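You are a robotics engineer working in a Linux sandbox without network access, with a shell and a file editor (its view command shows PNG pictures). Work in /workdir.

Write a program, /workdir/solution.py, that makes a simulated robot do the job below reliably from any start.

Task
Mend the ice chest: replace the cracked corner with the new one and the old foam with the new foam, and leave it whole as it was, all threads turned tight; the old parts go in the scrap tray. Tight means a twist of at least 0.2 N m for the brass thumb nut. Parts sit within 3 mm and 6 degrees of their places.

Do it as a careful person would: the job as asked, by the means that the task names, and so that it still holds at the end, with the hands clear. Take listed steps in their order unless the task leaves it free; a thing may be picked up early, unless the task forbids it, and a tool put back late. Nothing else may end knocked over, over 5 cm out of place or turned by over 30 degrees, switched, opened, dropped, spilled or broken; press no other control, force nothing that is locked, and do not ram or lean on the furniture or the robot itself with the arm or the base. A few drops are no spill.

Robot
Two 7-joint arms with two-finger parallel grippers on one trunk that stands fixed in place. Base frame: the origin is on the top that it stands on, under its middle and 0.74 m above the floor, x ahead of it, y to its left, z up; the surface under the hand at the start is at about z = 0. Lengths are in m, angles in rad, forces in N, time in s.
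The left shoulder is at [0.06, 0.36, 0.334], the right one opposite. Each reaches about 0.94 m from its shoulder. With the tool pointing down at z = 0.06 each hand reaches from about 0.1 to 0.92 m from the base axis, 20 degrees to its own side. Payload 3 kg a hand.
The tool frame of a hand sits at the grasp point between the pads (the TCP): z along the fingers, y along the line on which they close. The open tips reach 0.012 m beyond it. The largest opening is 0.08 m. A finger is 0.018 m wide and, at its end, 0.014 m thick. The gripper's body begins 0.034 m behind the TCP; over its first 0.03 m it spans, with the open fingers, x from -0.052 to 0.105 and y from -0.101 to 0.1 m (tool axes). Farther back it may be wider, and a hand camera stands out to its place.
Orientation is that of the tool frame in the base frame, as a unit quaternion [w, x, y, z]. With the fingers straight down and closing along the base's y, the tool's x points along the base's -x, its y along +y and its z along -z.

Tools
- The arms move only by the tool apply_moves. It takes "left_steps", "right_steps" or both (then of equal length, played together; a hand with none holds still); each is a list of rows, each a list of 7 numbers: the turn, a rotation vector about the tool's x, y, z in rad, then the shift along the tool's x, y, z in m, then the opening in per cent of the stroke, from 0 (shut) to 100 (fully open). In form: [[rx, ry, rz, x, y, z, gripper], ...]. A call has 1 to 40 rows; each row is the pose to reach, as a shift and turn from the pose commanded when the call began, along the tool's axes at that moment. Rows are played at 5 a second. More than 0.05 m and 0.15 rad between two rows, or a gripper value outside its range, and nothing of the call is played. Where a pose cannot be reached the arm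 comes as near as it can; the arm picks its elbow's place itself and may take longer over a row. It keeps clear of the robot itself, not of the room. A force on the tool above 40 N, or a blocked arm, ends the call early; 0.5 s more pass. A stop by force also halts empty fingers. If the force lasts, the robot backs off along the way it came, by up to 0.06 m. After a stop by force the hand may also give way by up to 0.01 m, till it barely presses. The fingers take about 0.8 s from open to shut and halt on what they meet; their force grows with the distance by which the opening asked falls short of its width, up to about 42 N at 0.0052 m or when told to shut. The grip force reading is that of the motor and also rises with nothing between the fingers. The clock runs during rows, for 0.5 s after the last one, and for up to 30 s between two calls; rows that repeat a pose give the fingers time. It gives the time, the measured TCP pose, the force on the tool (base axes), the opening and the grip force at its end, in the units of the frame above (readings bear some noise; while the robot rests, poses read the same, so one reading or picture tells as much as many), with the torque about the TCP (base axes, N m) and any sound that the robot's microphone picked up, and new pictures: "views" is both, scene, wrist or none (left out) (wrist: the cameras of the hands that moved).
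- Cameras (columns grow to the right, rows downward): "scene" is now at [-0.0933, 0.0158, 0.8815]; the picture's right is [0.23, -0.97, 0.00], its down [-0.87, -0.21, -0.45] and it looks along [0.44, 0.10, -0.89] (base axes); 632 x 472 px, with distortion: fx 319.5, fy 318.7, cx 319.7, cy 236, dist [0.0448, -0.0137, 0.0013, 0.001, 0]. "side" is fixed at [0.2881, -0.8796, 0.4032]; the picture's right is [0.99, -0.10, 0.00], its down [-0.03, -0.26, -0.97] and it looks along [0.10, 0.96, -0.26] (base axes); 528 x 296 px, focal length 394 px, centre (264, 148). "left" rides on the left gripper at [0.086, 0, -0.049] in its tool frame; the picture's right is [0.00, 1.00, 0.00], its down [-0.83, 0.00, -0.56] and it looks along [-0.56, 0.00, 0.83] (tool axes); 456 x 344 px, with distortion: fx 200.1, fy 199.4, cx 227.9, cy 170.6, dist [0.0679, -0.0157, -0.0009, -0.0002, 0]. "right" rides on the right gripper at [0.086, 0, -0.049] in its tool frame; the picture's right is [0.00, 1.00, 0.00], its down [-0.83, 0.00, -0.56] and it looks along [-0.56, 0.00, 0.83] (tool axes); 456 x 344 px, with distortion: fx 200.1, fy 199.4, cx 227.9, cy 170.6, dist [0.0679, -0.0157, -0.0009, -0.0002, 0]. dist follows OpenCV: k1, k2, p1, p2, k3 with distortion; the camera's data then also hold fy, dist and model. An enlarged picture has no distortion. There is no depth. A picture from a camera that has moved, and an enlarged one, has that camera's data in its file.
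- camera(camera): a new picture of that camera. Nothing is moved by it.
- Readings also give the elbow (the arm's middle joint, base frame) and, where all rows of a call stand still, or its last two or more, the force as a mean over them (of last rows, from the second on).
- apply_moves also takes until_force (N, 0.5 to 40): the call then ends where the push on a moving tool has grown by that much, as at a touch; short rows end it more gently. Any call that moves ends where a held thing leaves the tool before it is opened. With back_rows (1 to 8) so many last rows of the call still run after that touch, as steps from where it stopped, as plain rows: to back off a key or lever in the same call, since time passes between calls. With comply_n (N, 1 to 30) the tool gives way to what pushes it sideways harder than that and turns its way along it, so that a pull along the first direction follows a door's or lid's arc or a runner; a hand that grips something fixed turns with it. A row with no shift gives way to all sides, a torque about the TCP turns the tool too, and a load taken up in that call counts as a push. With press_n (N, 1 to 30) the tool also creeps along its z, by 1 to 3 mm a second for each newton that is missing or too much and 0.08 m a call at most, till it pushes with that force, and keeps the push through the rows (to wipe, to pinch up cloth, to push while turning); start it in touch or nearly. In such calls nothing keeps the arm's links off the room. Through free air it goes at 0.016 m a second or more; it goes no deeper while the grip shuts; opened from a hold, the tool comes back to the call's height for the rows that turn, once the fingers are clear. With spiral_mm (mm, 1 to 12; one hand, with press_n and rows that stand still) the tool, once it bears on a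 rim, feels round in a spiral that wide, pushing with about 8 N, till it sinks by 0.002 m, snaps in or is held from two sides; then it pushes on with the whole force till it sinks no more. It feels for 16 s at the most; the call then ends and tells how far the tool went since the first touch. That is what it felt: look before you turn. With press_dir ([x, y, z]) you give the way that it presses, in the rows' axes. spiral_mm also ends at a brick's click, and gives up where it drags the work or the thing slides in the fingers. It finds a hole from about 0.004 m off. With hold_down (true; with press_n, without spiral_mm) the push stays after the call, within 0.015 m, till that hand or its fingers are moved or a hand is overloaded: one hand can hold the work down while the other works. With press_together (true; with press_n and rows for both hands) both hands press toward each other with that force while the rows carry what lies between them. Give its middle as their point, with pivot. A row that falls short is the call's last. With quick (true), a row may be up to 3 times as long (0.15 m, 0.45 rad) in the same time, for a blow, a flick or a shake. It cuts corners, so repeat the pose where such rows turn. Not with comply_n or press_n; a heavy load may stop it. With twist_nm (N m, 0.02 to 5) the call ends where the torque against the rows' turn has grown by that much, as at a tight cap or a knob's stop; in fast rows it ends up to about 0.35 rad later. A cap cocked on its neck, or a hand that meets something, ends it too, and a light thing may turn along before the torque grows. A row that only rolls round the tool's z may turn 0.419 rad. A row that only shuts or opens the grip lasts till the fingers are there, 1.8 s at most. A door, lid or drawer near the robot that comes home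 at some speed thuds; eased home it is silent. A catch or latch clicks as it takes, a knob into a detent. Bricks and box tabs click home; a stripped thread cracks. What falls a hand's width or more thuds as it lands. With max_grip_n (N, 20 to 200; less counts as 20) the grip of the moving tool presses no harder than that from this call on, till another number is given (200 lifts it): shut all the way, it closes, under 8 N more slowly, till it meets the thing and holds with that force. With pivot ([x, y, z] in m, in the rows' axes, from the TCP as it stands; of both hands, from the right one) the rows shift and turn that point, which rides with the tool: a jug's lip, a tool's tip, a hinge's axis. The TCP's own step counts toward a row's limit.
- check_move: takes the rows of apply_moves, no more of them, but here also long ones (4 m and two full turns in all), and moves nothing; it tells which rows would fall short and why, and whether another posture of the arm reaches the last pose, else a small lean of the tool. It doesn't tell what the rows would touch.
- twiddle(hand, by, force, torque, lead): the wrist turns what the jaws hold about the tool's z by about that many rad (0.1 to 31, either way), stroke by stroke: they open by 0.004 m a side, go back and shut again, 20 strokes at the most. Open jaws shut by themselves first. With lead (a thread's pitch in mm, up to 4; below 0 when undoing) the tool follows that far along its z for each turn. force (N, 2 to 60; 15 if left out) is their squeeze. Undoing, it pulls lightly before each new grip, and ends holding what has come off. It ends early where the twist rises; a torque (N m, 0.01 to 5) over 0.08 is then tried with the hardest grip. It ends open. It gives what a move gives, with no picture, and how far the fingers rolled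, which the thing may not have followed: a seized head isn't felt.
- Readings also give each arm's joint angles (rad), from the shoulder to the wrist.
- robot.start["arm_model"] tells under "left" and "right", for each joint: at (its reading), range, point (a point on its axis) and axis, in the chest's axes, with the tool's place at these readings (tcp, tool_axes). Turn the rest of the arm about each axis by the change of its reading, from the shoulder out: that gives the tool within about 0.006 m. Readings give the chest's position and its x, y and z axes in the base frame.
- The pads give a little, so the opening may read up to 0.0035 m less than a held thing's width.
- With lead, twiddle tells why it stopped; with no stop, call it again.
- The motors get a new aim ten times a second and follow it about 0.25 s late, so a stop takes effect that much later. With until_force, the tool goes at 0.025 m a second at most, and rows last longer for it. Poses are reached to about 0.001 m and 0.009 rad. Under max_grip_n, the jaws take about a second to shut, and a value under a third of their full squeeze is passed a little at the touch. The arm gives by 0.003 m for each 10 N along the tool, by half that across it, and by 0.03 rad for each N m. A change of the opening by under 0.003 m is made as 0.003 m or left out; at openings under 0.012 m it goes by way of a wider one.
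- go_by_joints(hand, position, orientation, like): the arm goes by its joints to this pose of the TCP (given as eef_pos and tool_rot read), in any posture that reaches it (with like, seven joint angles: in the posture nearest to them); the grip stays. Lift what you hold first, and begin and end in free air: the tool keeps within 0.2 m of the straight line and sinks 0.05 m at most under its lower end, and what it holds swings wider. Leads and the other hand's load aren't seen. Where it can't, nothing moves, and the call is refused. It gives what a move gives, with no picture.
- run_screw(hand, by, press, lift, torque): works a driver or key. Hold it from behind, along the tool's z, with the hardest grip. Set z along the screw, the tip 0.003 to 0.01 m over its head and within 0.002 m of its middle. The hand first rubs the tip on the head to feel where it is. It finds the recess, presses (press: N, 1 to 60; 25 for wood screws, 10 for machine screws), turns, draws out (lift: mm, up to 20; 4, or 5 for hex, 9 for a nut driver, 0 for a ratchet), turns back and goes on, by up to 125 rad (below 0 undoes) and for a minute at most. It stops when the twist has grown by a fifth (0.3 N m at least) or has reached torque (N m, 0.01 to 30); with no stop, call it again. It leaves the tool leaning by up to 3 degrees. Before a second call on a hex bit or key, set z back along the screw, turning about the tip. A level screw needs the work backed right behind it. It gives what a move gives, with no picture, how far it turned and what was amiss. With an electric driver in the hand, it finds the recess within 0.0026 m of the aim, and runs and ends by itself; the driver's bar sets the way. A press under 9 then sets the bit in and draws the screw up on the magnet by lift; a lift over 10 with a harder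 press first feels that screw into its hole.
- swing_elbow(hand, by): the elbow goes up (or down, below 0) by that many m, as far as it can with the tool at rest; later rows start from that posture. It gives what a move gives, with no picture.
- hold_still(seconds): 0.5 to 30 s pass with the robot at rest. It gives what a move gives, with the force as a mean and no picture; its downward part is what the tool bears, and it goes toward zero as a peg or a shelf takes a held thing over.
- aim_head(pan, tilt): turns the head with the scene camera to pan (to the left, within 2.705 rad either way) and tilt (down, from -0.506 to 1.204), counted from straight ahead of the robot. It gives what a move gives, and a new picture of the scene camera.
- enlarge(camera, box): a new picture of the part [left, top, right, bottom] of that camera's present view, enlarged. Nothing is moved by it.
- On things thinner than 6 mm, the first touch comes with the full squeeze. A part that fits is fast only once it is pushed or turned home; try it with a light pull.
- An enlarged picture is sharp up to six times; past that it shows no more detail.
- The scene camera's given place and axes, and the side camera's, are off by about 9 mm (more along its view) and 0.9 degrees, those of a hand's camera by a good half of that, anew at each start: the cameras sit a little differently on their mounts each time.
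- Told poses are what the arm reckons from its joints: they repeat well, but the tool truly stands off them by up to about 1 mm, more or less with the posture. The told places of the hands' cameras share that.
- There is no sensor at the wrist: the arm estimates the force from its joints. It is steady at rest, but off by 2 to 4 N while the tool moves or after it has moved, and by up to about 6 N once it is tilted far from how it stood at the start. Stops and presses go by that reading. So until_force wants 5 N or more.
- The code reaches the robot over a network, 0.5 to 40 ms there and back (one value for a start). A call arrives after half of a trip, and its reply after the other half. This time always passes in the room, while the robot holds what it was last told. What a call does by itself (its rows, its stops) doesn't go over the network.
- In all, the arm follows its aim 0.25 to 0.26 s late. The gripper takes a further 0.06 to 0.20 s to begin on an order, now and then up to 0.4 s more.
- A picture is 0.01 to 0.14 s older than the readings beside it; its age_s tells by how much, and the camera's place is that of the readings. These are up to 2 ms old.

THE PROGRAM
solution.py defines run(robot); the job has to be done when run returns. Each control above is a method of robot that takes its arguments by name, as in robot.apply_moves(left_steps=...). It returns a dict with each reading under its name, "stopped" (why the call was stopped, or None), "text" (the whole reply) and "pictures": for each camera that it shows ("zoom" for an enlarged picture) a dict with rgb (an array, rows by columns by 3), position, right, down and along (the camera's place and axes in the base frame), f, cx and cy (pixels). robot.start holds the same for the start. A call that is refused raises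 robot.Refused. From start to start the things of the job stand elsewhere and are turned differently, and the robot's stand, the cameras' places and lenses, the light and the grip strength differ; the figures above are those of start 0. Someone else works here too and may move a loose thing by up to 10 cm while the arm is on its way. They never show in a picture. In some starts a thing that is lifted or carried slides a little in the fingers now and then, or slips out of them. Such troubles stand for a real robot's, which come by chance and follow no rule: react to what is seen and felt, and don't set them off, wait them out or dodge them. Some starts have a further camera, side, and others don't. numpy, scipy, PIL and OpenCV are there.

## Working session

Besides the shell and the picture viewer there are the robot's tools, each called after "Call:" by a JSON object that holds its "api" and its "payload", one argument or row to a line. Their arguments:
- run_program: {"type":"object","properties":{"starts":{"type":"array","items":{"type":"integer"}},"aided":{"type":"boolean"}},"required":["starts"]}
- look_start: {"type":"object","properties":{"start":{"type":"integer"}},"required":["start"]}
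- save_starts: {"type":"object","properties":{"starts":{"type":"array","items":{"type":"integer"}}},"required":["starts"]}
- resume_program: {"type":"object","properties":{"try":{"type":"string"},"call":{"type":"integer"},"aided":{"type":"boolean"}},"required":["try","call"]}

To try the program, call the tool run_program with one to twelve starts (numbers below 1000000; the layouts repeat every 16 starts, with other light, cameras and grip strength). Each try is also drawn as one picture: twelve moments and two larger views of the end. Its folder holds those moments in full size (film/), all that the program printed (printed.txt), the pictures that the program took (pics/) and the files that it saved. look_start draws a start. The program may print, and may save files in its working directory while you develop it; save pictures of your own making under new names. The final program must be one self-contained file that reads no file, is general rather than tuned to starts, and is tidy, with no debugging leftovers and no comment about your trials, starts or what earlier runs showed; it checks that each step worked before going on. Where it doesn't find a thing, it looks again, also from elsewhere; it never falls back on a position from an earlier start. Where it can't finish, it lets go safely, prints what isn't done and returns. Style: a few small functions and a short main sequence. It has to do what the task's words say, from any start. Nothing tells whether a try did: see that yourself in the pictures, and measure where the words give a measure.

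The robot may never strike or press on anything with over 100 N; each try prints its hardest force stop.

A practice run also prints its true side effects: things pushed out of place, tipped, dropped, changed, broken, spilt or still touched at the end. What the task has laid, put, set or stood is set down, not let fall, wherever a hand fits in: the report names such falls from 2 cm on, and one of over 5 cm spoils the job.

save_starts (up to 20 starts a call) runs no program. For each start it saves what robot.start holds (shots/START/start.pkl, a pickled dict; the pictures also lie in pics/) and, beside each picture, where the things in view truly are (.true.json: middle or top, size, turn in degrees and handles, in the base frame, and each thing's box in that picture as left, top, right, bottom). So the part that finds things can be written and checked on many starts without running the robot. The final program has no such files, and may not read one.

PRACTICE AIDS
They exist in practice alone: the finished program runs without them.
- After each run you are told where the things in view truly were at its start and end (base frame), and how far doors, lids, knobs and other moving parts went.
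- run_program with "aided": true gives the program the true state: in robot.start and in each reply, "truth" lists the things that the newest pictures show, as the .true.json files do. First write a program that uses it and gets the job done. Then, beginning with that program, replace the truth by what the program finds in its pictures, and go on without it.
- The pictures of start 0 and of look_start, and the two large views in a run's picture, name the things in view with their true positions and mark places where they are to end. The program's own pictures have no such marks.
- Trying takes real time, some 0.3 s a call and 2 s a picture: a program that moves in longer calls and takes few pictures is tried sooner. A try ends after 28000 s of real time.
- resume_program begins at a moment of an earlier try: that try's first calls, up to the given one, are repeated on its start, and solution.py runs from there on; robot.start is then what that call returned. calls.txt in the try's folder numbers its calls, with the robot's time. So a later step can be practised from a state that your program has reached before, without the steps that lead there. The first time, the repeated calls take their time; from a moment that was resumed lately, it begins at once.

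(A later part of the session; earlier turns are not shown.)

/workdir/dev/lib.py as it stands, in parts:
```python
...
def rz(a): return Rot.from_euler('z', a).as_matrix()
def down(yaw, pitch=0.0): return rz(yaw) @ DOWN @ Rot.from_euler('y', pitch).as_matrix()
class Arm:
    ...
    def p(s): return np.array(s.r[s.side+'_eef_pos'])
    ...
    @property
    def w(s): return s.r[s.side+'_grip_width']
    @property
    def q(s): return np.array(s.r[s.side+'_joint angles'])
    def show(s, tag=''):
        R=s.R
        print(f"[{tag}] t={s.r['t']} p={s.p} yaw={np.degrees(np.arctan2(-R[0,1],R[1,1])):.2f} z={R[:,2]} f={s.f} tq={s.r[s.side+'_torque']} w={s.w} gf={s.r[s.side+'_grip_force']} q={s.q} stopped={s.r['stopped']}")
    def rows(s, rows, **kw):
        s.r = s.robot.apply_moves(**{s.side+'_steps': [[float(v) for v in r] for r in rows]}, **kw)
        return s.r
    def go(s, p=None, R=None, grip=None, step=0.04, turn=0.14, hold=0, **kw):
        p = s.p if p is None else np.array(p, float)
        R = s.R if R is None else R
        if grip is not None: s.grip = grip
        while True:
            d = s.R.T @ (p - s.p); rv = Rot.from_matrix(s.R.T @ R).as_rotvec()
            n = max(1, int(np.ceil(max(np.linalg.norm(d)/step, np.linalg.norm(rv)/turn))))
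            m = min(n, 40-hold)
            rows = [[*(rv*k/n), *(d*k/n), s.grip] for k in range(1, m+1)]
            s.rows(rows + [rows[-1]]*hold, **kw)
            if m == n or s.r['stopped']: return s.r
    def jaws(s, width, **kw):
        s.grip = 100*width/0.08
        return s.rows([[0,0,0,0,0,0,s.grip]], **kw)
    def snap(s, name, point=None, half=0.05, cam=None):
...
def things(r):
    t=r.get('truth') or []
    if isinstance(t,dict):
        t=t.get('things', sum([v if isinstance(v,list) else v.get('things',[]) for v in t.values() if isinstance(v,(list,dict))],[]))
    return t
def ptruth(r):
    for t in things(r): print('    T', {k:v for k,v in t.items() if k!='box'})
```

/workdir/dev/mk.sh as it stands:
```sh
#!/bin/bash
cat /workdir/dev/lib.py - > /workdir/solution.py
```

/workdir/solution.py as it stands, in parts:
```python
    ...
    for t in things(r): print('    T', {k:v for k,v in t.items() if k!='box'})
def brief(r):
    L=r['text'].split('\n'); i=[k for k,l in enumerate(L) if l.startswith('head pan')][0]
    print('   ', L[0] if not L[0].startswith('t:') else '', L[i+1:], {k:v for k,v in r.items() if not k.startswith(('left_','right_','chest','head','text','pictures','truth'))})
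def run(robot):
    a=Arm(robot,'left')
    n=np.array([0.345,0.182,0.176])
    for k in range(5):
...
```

View /tmp/a.png

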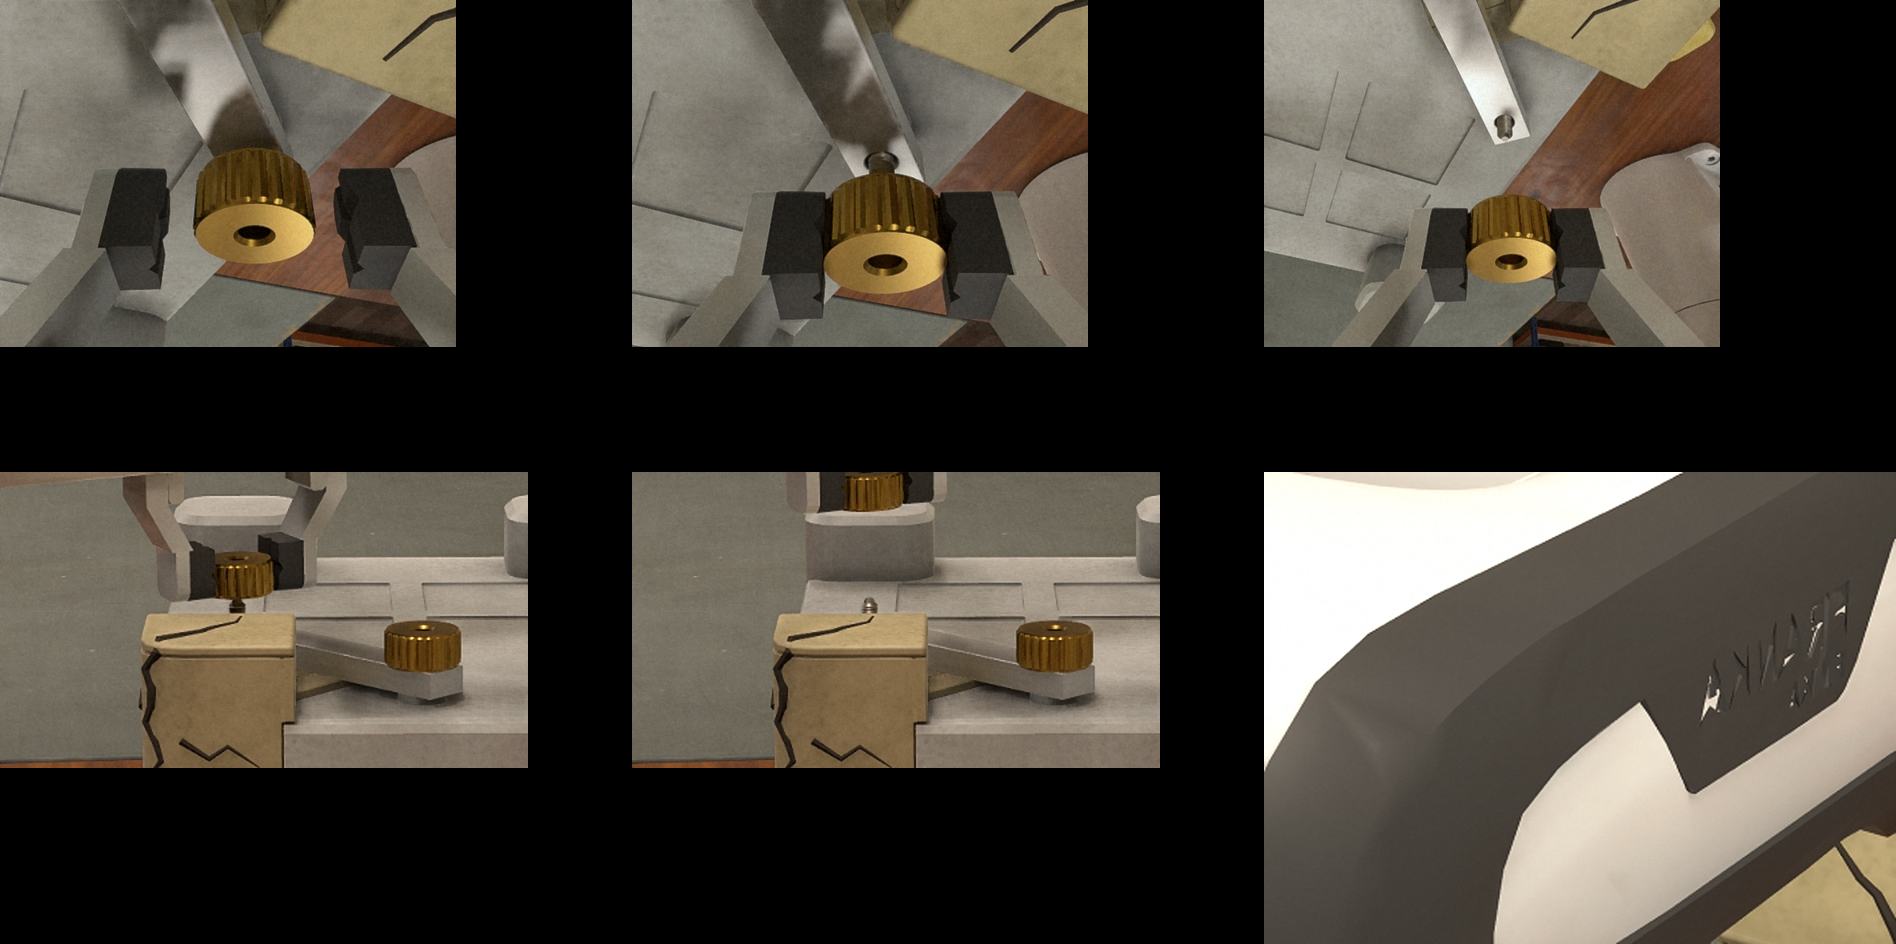

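```bash
cd /workdir; python3 - <<'E'
s=open('dev/lib.py').read()
s=s.replace("""        s.n = 0
""","""        s.cp, s.cR = s.p, s.R
        s.t0 = time.time()
""")
s=s.replace("""print(f"[{tag}] t={s.r['t']} p={s.p} yaw""","""print(f"[{tag}] t={s.r['t']} wall={time.time()-s.t0:.0f} p={s.p} err={(s.p-s.cp)*1000} yaw""")
s=s.replace("""**kw)
        return s.r
    def go""","""**kw)
        if s.r['stopped']: s.cp, s.cR = s.p, s.R; brief(s.r)
        else: s.cp, s.cR = s.cp + s.cR @ np.array(rows[-1][3:6]), s.cR @ Rot.from_rotvec(rows[-1][:3]).as_matrix()
        return s.r
    def go""")
s=s.replace("p = s.p if p is None","p = s.cp if p is None").replace("R = s.R if R is None","R = s.cR if R is None")
s=s.replace("d = s.R.T @ (p - s.p); rv = Rot.from_matrix(s.R.T @ R)","d = s.cR.T @ (p - s.cp); rv = Rot.from_matrix(s.cR.T @ R)")
s=s.replace("    def jaws(","""    def roll(s, by, lead=0.0, grip=None, **kw):
        if grip is not None: s.grip=grip
        n=int(np.ceil(abs(by)/0.41))
        return s.rows([[0,0,by*k/n,0,0,lead*by*k/n/(2*np.pi),s.grip] for k in range(1,n+1)], **kw)
    def jaws(""")
s+='''def brief(r):
    L=r['text'].split('\\n'); i=[k for k,l in enumerate(L) if l.startswith('head pan')][0]
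    print('   ', L[0] if not L[0].startswith('t:') else '', L[i+1:])
def find(r,name): return [t for t in things(r) if t['name']==name]
'''
open('dev/lib.py','w').write(s)
E
dev/mk.sh <<'E'
def undo(a,robot,n,tag):
    a.go(n+[0,0,0.04],grip=45); a.show('above')
    a.roll(1.7-a.q[6]); a.show('rolled')
    a.go(n+[0,0,0.0015],step=0.015); a.show('at nut')
    tot=0
    for k in range(10):
        a.jaws(0.0); a.show('shut')
        by=-(a.q[6]+3.3)
        a.roll(by,0.001); tot+=by; a.show(f'turned {tot:.1f}')
        r=a.snap(f'{tag}_{k}',n,0.04); print([(t['centre'],t['yaw'],t['tilt']) for t in things(r) if 'nut' in t['name'] or t['name']=='ice chest'])
        if tot<-24:
            z0=a.p[2]; a.go(a.cp+[0,0,0.002]); a.show('pull')
            if a.p[2]-z0>0.0013: break
            a.go(a.cp-[0,0,0.002])
        a.jaws(0.032)
        a.roll(1.7-a.q[6]); a.show('back')
    a.go(a.cp+[0,0,0.04],step=0.02,until_force=8); a.show('up')
def run(robot):
    l=Arm(robot,'left'); a=Arm(robot,'right')
    ch=find(robot.start,'ice chest')[0]; yaw=np.radians(ch['yaw']); C=np.array(ch['centre'])*[1,1,0]
    W=lambda x,y,z: C+rz(yaw)@[x,y,z]
    print(robot.check_move(right_steps=[[0,0,0,0.35,0.05,0.2,100],[0,0,3,0.35,0.05,0.2,100],[0,0,0,0.45,0.05,0.2,100]]))
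    l.go([0.3,0.62,0.42],down(0.5),step=0.049); l.show('parked')
    a.go(W(0.075,-0.0265,0.30),down(1.0),step=0.049); a.show('above')
    a.snap('v0')
    for i,(n,q) in enumerate([(W(0.0437,-0.0577,0.176),W(-0.035,-0.025,0.164)),(W(0.106,0.0046,0.176),W(-0.035,0.025,0.164))]):
        undo(a,robot,n,f'n{i}')
        a.roll(-0.8-a.q[6])
        a.go(q+[0,0,0.05]); a.go(q+[0,0,0.008],step=0.02); a.go(q-[0,0,0.008],until_force=6); a.show('down')
        a.jaws(0.036); a.go(a.cp+[0,0,0.06]); ptruth(a.snap(f'n{i}_put'))
    b=W(0.0749,-0.0265,0.164)
    a.go(b+[0,0,0.1]); a.snap('bar0',b,0.07)
    y=yaw+np.pi/4
    y=y+np.pi*round((1.0-y)/np.pi)
    a.go(b+[0,0,0.03],down(y),grip=35); a.show('above bar'); a.snap('bar1',b,0.06)
    a.go(b+[0,0,0.004],step=0.01,until_force=6); a.show('at bar'); a.snap('bar2',b,0.05);  a.snap('bar2s',b,0.05,'side')
    a.jaws(0); a.show('bar shut')
    a.go(a.cp+[0,0,0.05],step=0.01,until_force=10); a.show('bar up'); ptruth(a.snap('bar3',b,0.07));a.snap('bar3s',b+[0,0,0.02],0.06,'side')
    y=yaw+np.pi*round((1.0-yaw)/np.pi)
    q=W(0.0,0.06,0.164)
    a.go(q+[0,0,0.05],down(y)); a.go(q+[0,0,0.008],step=0.02); a.go(q-[0,0,0.012],until_force=6); a.show('down')
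    a.jaws(0.03); a.go(a.cp+[0,0,0.08]); ptruth(a.snap('bar4'))
    c=W(0.109,-0.06,0.177)
    for k,dy in enumerate([0,1.57,-1.57]):
        R=down(1.0+dy); a.go(c+[0,0,0.08]-R@[0.04,0,0],R,grip=100); a.snap(f'c{k}',W(0.085,-0.04,0.16),0.07)
    a.snap('cs',c,0.05,'side')
    y=yaw+np.pi/2*round((1.0-yaw)/(np.pi/2))
    a.go(c+[0,0,0.03],down(y)); a.go(c-[0,0,0.008],step=0.01,until_force=6); a.show('at corner'); a.snap('c3')
    a.jaws(0); a.show('shut')
    a.go(a.cp+[0,0,0.07],step=0.01,until_force=20); a.show('corner up'); ptruth(a.snap('c4')); a.snap('c4s',c+[0,0,0.02],0.07,'side')
    t=np.array(find(robot.start,'scrap tray')[0]['centre'])
    a.go(t+[0,0.045,0.25]); a.go(t+[0,0.045,0.07]); a.go(t+[0,0.045,0.02],until_force=6); a.show('tray')
    a.jaws(0.08); a.go(a.cp+[0,0,0.22]); ptruth(a.snap('c5'))
    for k,dy in enumerate([0,1.57,-1.57]):
        R=down(1.0+dy); a.go(c+[0,0,0.08]-R@[0.04,0,0],R,grip=100); r=a.snap(f'f{k}',W(0.085,-0.04,0.16),0.07)
    a.snap('fs',c,0.05,'side'); ptruth(r)
    a.go(c+[0,0,0.03],down(y)); a.go(c-[0,0,0.012],step=0.01,until_force=6); a.show('at foam'); a.snap('f3')
    a.jaws(0.034); a.show('shut'); a.snap('f3z',c,0.04)
    a.go(a.cp+[0,0,0.07],step=0.01,until_force=20); a.show('foam up'); ptruth(a.snap('f4')); a.snap('f4s',c+[0,0,0.02],0.07,'side')
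    a.go(t+[0,-0.045,0.25]); a.go(t+[0,-0.045,0.07]); a.go(t+[0,-0.045,0.02],until_force=6); a.show('tray')
    a.jaws(0.08); a.go(a.cp+[0,0,0.22]); ptruth(a.snap('f5'))
    for k,dy in enumerate([0,1.57,-1.57]):
        R=down(1.0+dy); a.go(c+[0,0,0.08]-R@[0.04,0,0],R,grip=100); r=a.snap(f'p{k}',W(0.085,-0.04,0.16),0.07)
    a.snap('ps',c-[0,0,0.03],0.05,'side'); a.show('end')
E
```

```text
(no output)
```

Call:
{"api": "run_program", "payload": {
  "starts": [0,2],
  "aided": true
}}

```text
start 0: the program ran to its end; ended at 272 s after 192 calls; force stops 0; side effects: none; picture: runs/005_start0/film.png
truly, at the start (base frame, m): ice chest middle [0.406, 0.22, 0.089], turned -95.0 degrees; new corner middle [0.127, -0.001, 0.016], turned -6.0 degrees; new foam middle [0.22, 0.151, 0.028], turned -117.0 degrees; clamp bar middle [0.373, 0.148, 0.16], turned -50.0 degrees; brass thumb nut middle [0.344, 0.182, 0.17], turned -95.0 degrees; brass thumb nut middle [0.401, 0.114, 0.17], turned -95.0 degrees; cracked corner middle [0.35, 0.128, 0.152], turned -95.0 degrees; corner scrap top [0.45, -0.116, 0.004], turned -86.0 degrees; chest leaflet middle [0.642, -0.175, 0.133], turned -88.0 degrees; scrap tray middle [0.45, -0.116, 0.015], turned -86.0 degrees
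truly, at the end (base frame, m): ice chest middle [0.406, 0.221, 0.089], turned -95.0 degrees; new corner middle [0.127, -0.001, 0.016], turned -6.0 degrees; new foam middle [0.22, 0.151, 0.028], turned -117.0 degrees; clamp bar middle [0.489, -0.037, 0.037], turned -44.0 degrees; brass thumb nut middle [0.385, 0.257, 0.158], turned -43.0 degrees; brass thumb nut middle [0.435, 0.253, 0.158], turned 144.0 degrees; cracked corner middle [0.466, -0.057, 0.03], turned -95.0 degrees; old foam middle [0.451, -0.161, 0.032], turned -95.0 degrees; corner scrap top [0.45, -0.116, 0.004], turned -86.0 degrees; scrap tray middle [0.45, -0.116, 0.015], turned -86.0 degrees; chest leaflet middle [0.642, -0.175, 0.133], turned -88.0 degrees
ool got"]
[tray] t=257.5 wall=508 p=[ 0.4503 -0.1604  0.0556] err=[0. 0. 0.] yaw=85.22 z=[ 0.0057 -0.0002 -1.    ] f=[-0.4  1.2  0.8] tq=[-0.22, 0.07, 0.04] w=0.0336 gf=2.3 q=[ 0.129  0.314  0.279  2.576 -0.328  0.274 -0.773] stopped=stopped in row 2 (right hand): the force on the tool changed by as much as was asked; the commanded pose now lies on the row's line, as far along as the tool got
    T {'name': 'ice chest', 'centre': [0.406, 0.221, 0.089], 'size': [0.294, 0.187, 0.177], 'yaw': -95.0, 'tilt': 0, 'foot_top_z': [0.0, 0.177]}
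    T {'name': 'new corner', 'centre': [0.127, -0.001, 0.016], 'size': [0.077, 0.077, 0.051], 'yaw': -6.0, 'tilt': 22, 'foot_top_z': [-0.028, 0.06]}
    T {'name': 'new foam', 'centre': [0.22, 0.151, 0.028], 'size': [0.04, 0.04, 0.056], 'yaw': -117.0, 'tilt': 0, 'foot_top_z': [0.0, 0.056]}
    T {'name': 'clamp bar', 'centre': [0.489, -0.037, 0.037], 'size': [0.11, 0.016, 0.009], 'yaw': -44.0, 'tilt': 0, 'foot_top_z': [0.033, 0.042]}
    T {'name': 'brass thumb nut', 'centre': [0.385, 0.257, 0.158], 'size': [0.025, 0.025, 0.012], 'yaw': -43.0, 'tilt': 0, 'foot_top_z': [0.152, 0.164]}
    T {'name': 'brass thumb nut', 'centre': [0.435, 0.253, 0.158], 'size': [0.025, 0.025, 0.012], 'yaw': 144.0, 'tilt': 0, 'foot_top_z': [0.152, 0.164]}
    T {'name': 'cracked corner', 'centre': [0.466, -0.057, 0.03], 'size': [0.077, 0.077, 0.051], 'yaw': -95.0, 'tilt': 0, 'foot_top_z': [0.004, 0.055]}
    T {'name': 'old foam', 'centre': [0.451, -0.161, 0.032], 'size': [0.04, 0.04, 0.056], 'yaw': -95.0, 'tilt': 0, 'foot_top_z': [0.004, 0.06]}
    T {'name': 'corner scrap', 'top': [0.45, -0.116, 0.004], 'size': [0.194, 0.119], 'yaw': -86.0}
    T {'name': 'chest leaflet', 'centre': [0.642, -0.175, 0.133], 'size': [0.42, 0.193, 0.265], 'yaw': -88.0, 'tilt': 0, 'foot_top_z': [0.0, 0.265]}
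    T {'name': 'scrap tray', 'centre': [0.45, -0.116, 0.015], 'size': [0.2, 0.125, 0.03], 'yaw': -86.0, 'tilt': 0, 'foot_top_z': [0.0, 0.03]}
    T {'name': 'lid liner', 'centre': [0.355, -0.398, 0.016], 'size': [0.282, 0.105, 0.032], 'yaw': 0.0, 'tilt': 0, 'foot_top_z': [0.0, 0.032]}
    T {'name': 'short foam block', 'centre': [0.475, -0.515, 0.015], 'size': [0.041, 0.064, 0.03], 'yaw': 0.0, 'tilt': 0, 'foot_top_z': [0.0, 0.03]}
[end] t=271.4 wall=526 p=[0.371  0.0945 0.257 ] err=[ 0.5956 -0.5588  0.    ] yaw=-33.10 z=[ 0.0013 -0.0025 -1.    ] f=[0.4 0.1 1.6] tq=[-0.12, 0.15, 0.13] w=0.08 gf=0.1 q=[ 0.332  0.119  0.651  2.152 -0.096  0.899  1.618] stopped=None

start 2: the program ran to its end; ended at 257 s after 187 calls; force stops 0; side effects: none; picture: runs/005_start2/film.png
truly, at the start (base frame, m): ice chest middle [0.314, 0.116, 0.089], turned -29.0 degrees; new corner middle [0.344, -0.176, 0.039], turned -90.0 degrees; new foam middle [0.214, -0.098, 0.028], turned 112.0 degrees; clamp bar middle [0.367, 0.056, 0.16], turned 16.0 degrees; brass thumb nut middle [0.325, 0.044, 0.17], turned -29.0 degrees; brass thumb nut middle [0.41, 0.069, 0.17], turned -29.0 degrees; cracked corner middle [0.376, 0.027, 0.152], turned -29.0 degrees; corner scrap top [0.46, -0.22, 0.004], turned -90.0 degrees; chest leaflet middle [0.641, -0.24, 0.133], turned -92.0 degrees; scrap tray middle [0.46, -0.22, 0.015], turned -90.0 degrees
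truly, at the end (base frame, m): ice chest middle [0.314, 0.116, 0.089], turned -29.0 degrees; new corner middle [0.344, -0.176, 0.039], turned -90.0 degrees; new foam middle [0.214, -0.098, 0.028], turned 112.0 degrees; clamp bar middle [0.445, -0.129, 0.037], turned 13.0 degrees; brass thumb nut middle [0.272, 0.111, 0.158], turned -48.0 degrees; brass thumb nut middle [0.296, 0.154, 0.158], turned 101.0 degrees; cracked corner middle [0.455, -0.159, 0.03], turned -29.0 degrees; old foam middle [0.46, -0.267, 0.032], turned -29.0 degrees; corner scrap top [0.46, -0.22, 0.004], turned -90.0 degrees; scrap tray middle [0.46, -0.22, 0.015], turned -90.0 degrees; chest leaflet middle [0.641, -0.24, 0.133], turned -92.0 degrees
l got"]
[tray] t=243.4 wall=500 p=[ 0.4605 -0.2647  0.053 ] err=[0. 0. 0.] yaw=61.08 z=[ 0.0062  0.0013 -1.    ] f=[ 0.3 -1.   0.3] tq=[0.09, 0.08, -0.03] w=0.0342 gf=1.9 q=[-0.459  0.332  0.555  2.628 -0.672  0.281 -0.344] stopped=stopped in row 2 (right hand): the force on the tool changed by as much as was asked; the commanded pose now lies on the row's line, as far along as the tool got
    T {'name': 'ice chest', 'centre': [0.314, 0.116, 0.089], 'size': [0.294, 0.187, 0.177], 'yaw': -29.0, 'tilt': 0, 'foot_top_z': [0.0, 0.177]}
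    T {'name': 'new corner', 'centre': [0.344, -0.176, 0.039], 'size': [0.077, 0.077, 0.051], 'yaw': -90.0, 'tilt': 0, 'foot_top_z': [0.013, 0.064]}
    T {'name': 'new foam', 'centre': [0.214, -0.098, 0.028], 'size': [0.04, 0.04, 0.056], 'yaw': 112.0, 'tilt': 0, 'foot_top_z': [0.0, 0.056]}
    T {'name': 'clamp bar', 'centre': [0.445, -0.129, 0.037], 'size': [0.11, 0.016, 0.009], 'yaw': 13.0, 'tilt': 0, 'foot_top_z': [0.033, 0.042]}
    T {'name': 'brass thumb nut', 'centre': [0.272, 0.111, 0.158], 'size': [0.025, 0.025, 0.012], 'yaw': -48.0, 'tilt': 0, 'foot_top_z': [0.152, 0.164]}
    T {'name': 'brass thumb nut', 'centre': [0.296, 0.154, 0.158], 'size': [0.025, 0.025, 0.012], 'yaw': 101.0, 'tilt': 0, 'foot_top_z': [0.152, 0.164]}
    T {'name': 'cracked corner', 'centre': [0.455, -0.159, 0.03], 'size': [0.077, 0.077, 0.051], 'yaw': -29.0, 'tilt': 0, 'foot_top_z': [0.004, 0.055]}
    T {'name': 'old foam', 'centre': [0.46, -0.267, 0.032], 'size': [0.04, 0.04, 0.056], 'yaw': -29.0, 'tilt': 0, 'foot_top_z': [0.004, 0.06]}
    T {'name': 'corner scrap', 'top': [0.46, -0.22, 0.004], 'size': [0.194, 0.119], 'yaw': -90.0}
    T {'name': 'chest leaflet', 'centre': [0.641, -0.24, 0.133], 'size': [0.42, 0.193, 0.265], 'yaw': -92.0, 'tilt': 0, 'foot_top_z': [0.0, 0.265]}
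    T {'name': 'scrap tray', 'centre': [0.46, -0.22, 0.015], 'size': [0.2, 0.125, 0.03], 'yaw': -90.0, 'tilt': 0, 'foot_top_z': [0.0, 0.03]}
    T {'name': 'lid liner', 'centre': [0.355, -0.498, 0.016], 'size': [0.282, 0.105, 0.032], 'yaw': 0.0, 'tilt': 0, 'foot_top_z': [0.0, 0.032]}
    T {'name': 'short foam block', 'centre': [0.475, -0.615, 0.015], 'size': [0.041, 0.064, 0.03], 'yaw': 0.0, 'tilt': 0, 'foot_top_z': [0.0, 0.03]}
[end] t=256.7 wall=519 p=[ 0.4142 -0.0112  0.2571] err=[ 0.279  -0.2933  0.1   ] yaw=-32.88 z=[-0.0006 -0.0019 -1.    ] f=[ 0.5  0.2 -0.1] tq=[-0.1, 0.12, -0.06] w=0.08 gf=0.0 q=[-0.787 -0.724  1.449  2.283  0.813  1.129  0.77 ] stopped=None
```

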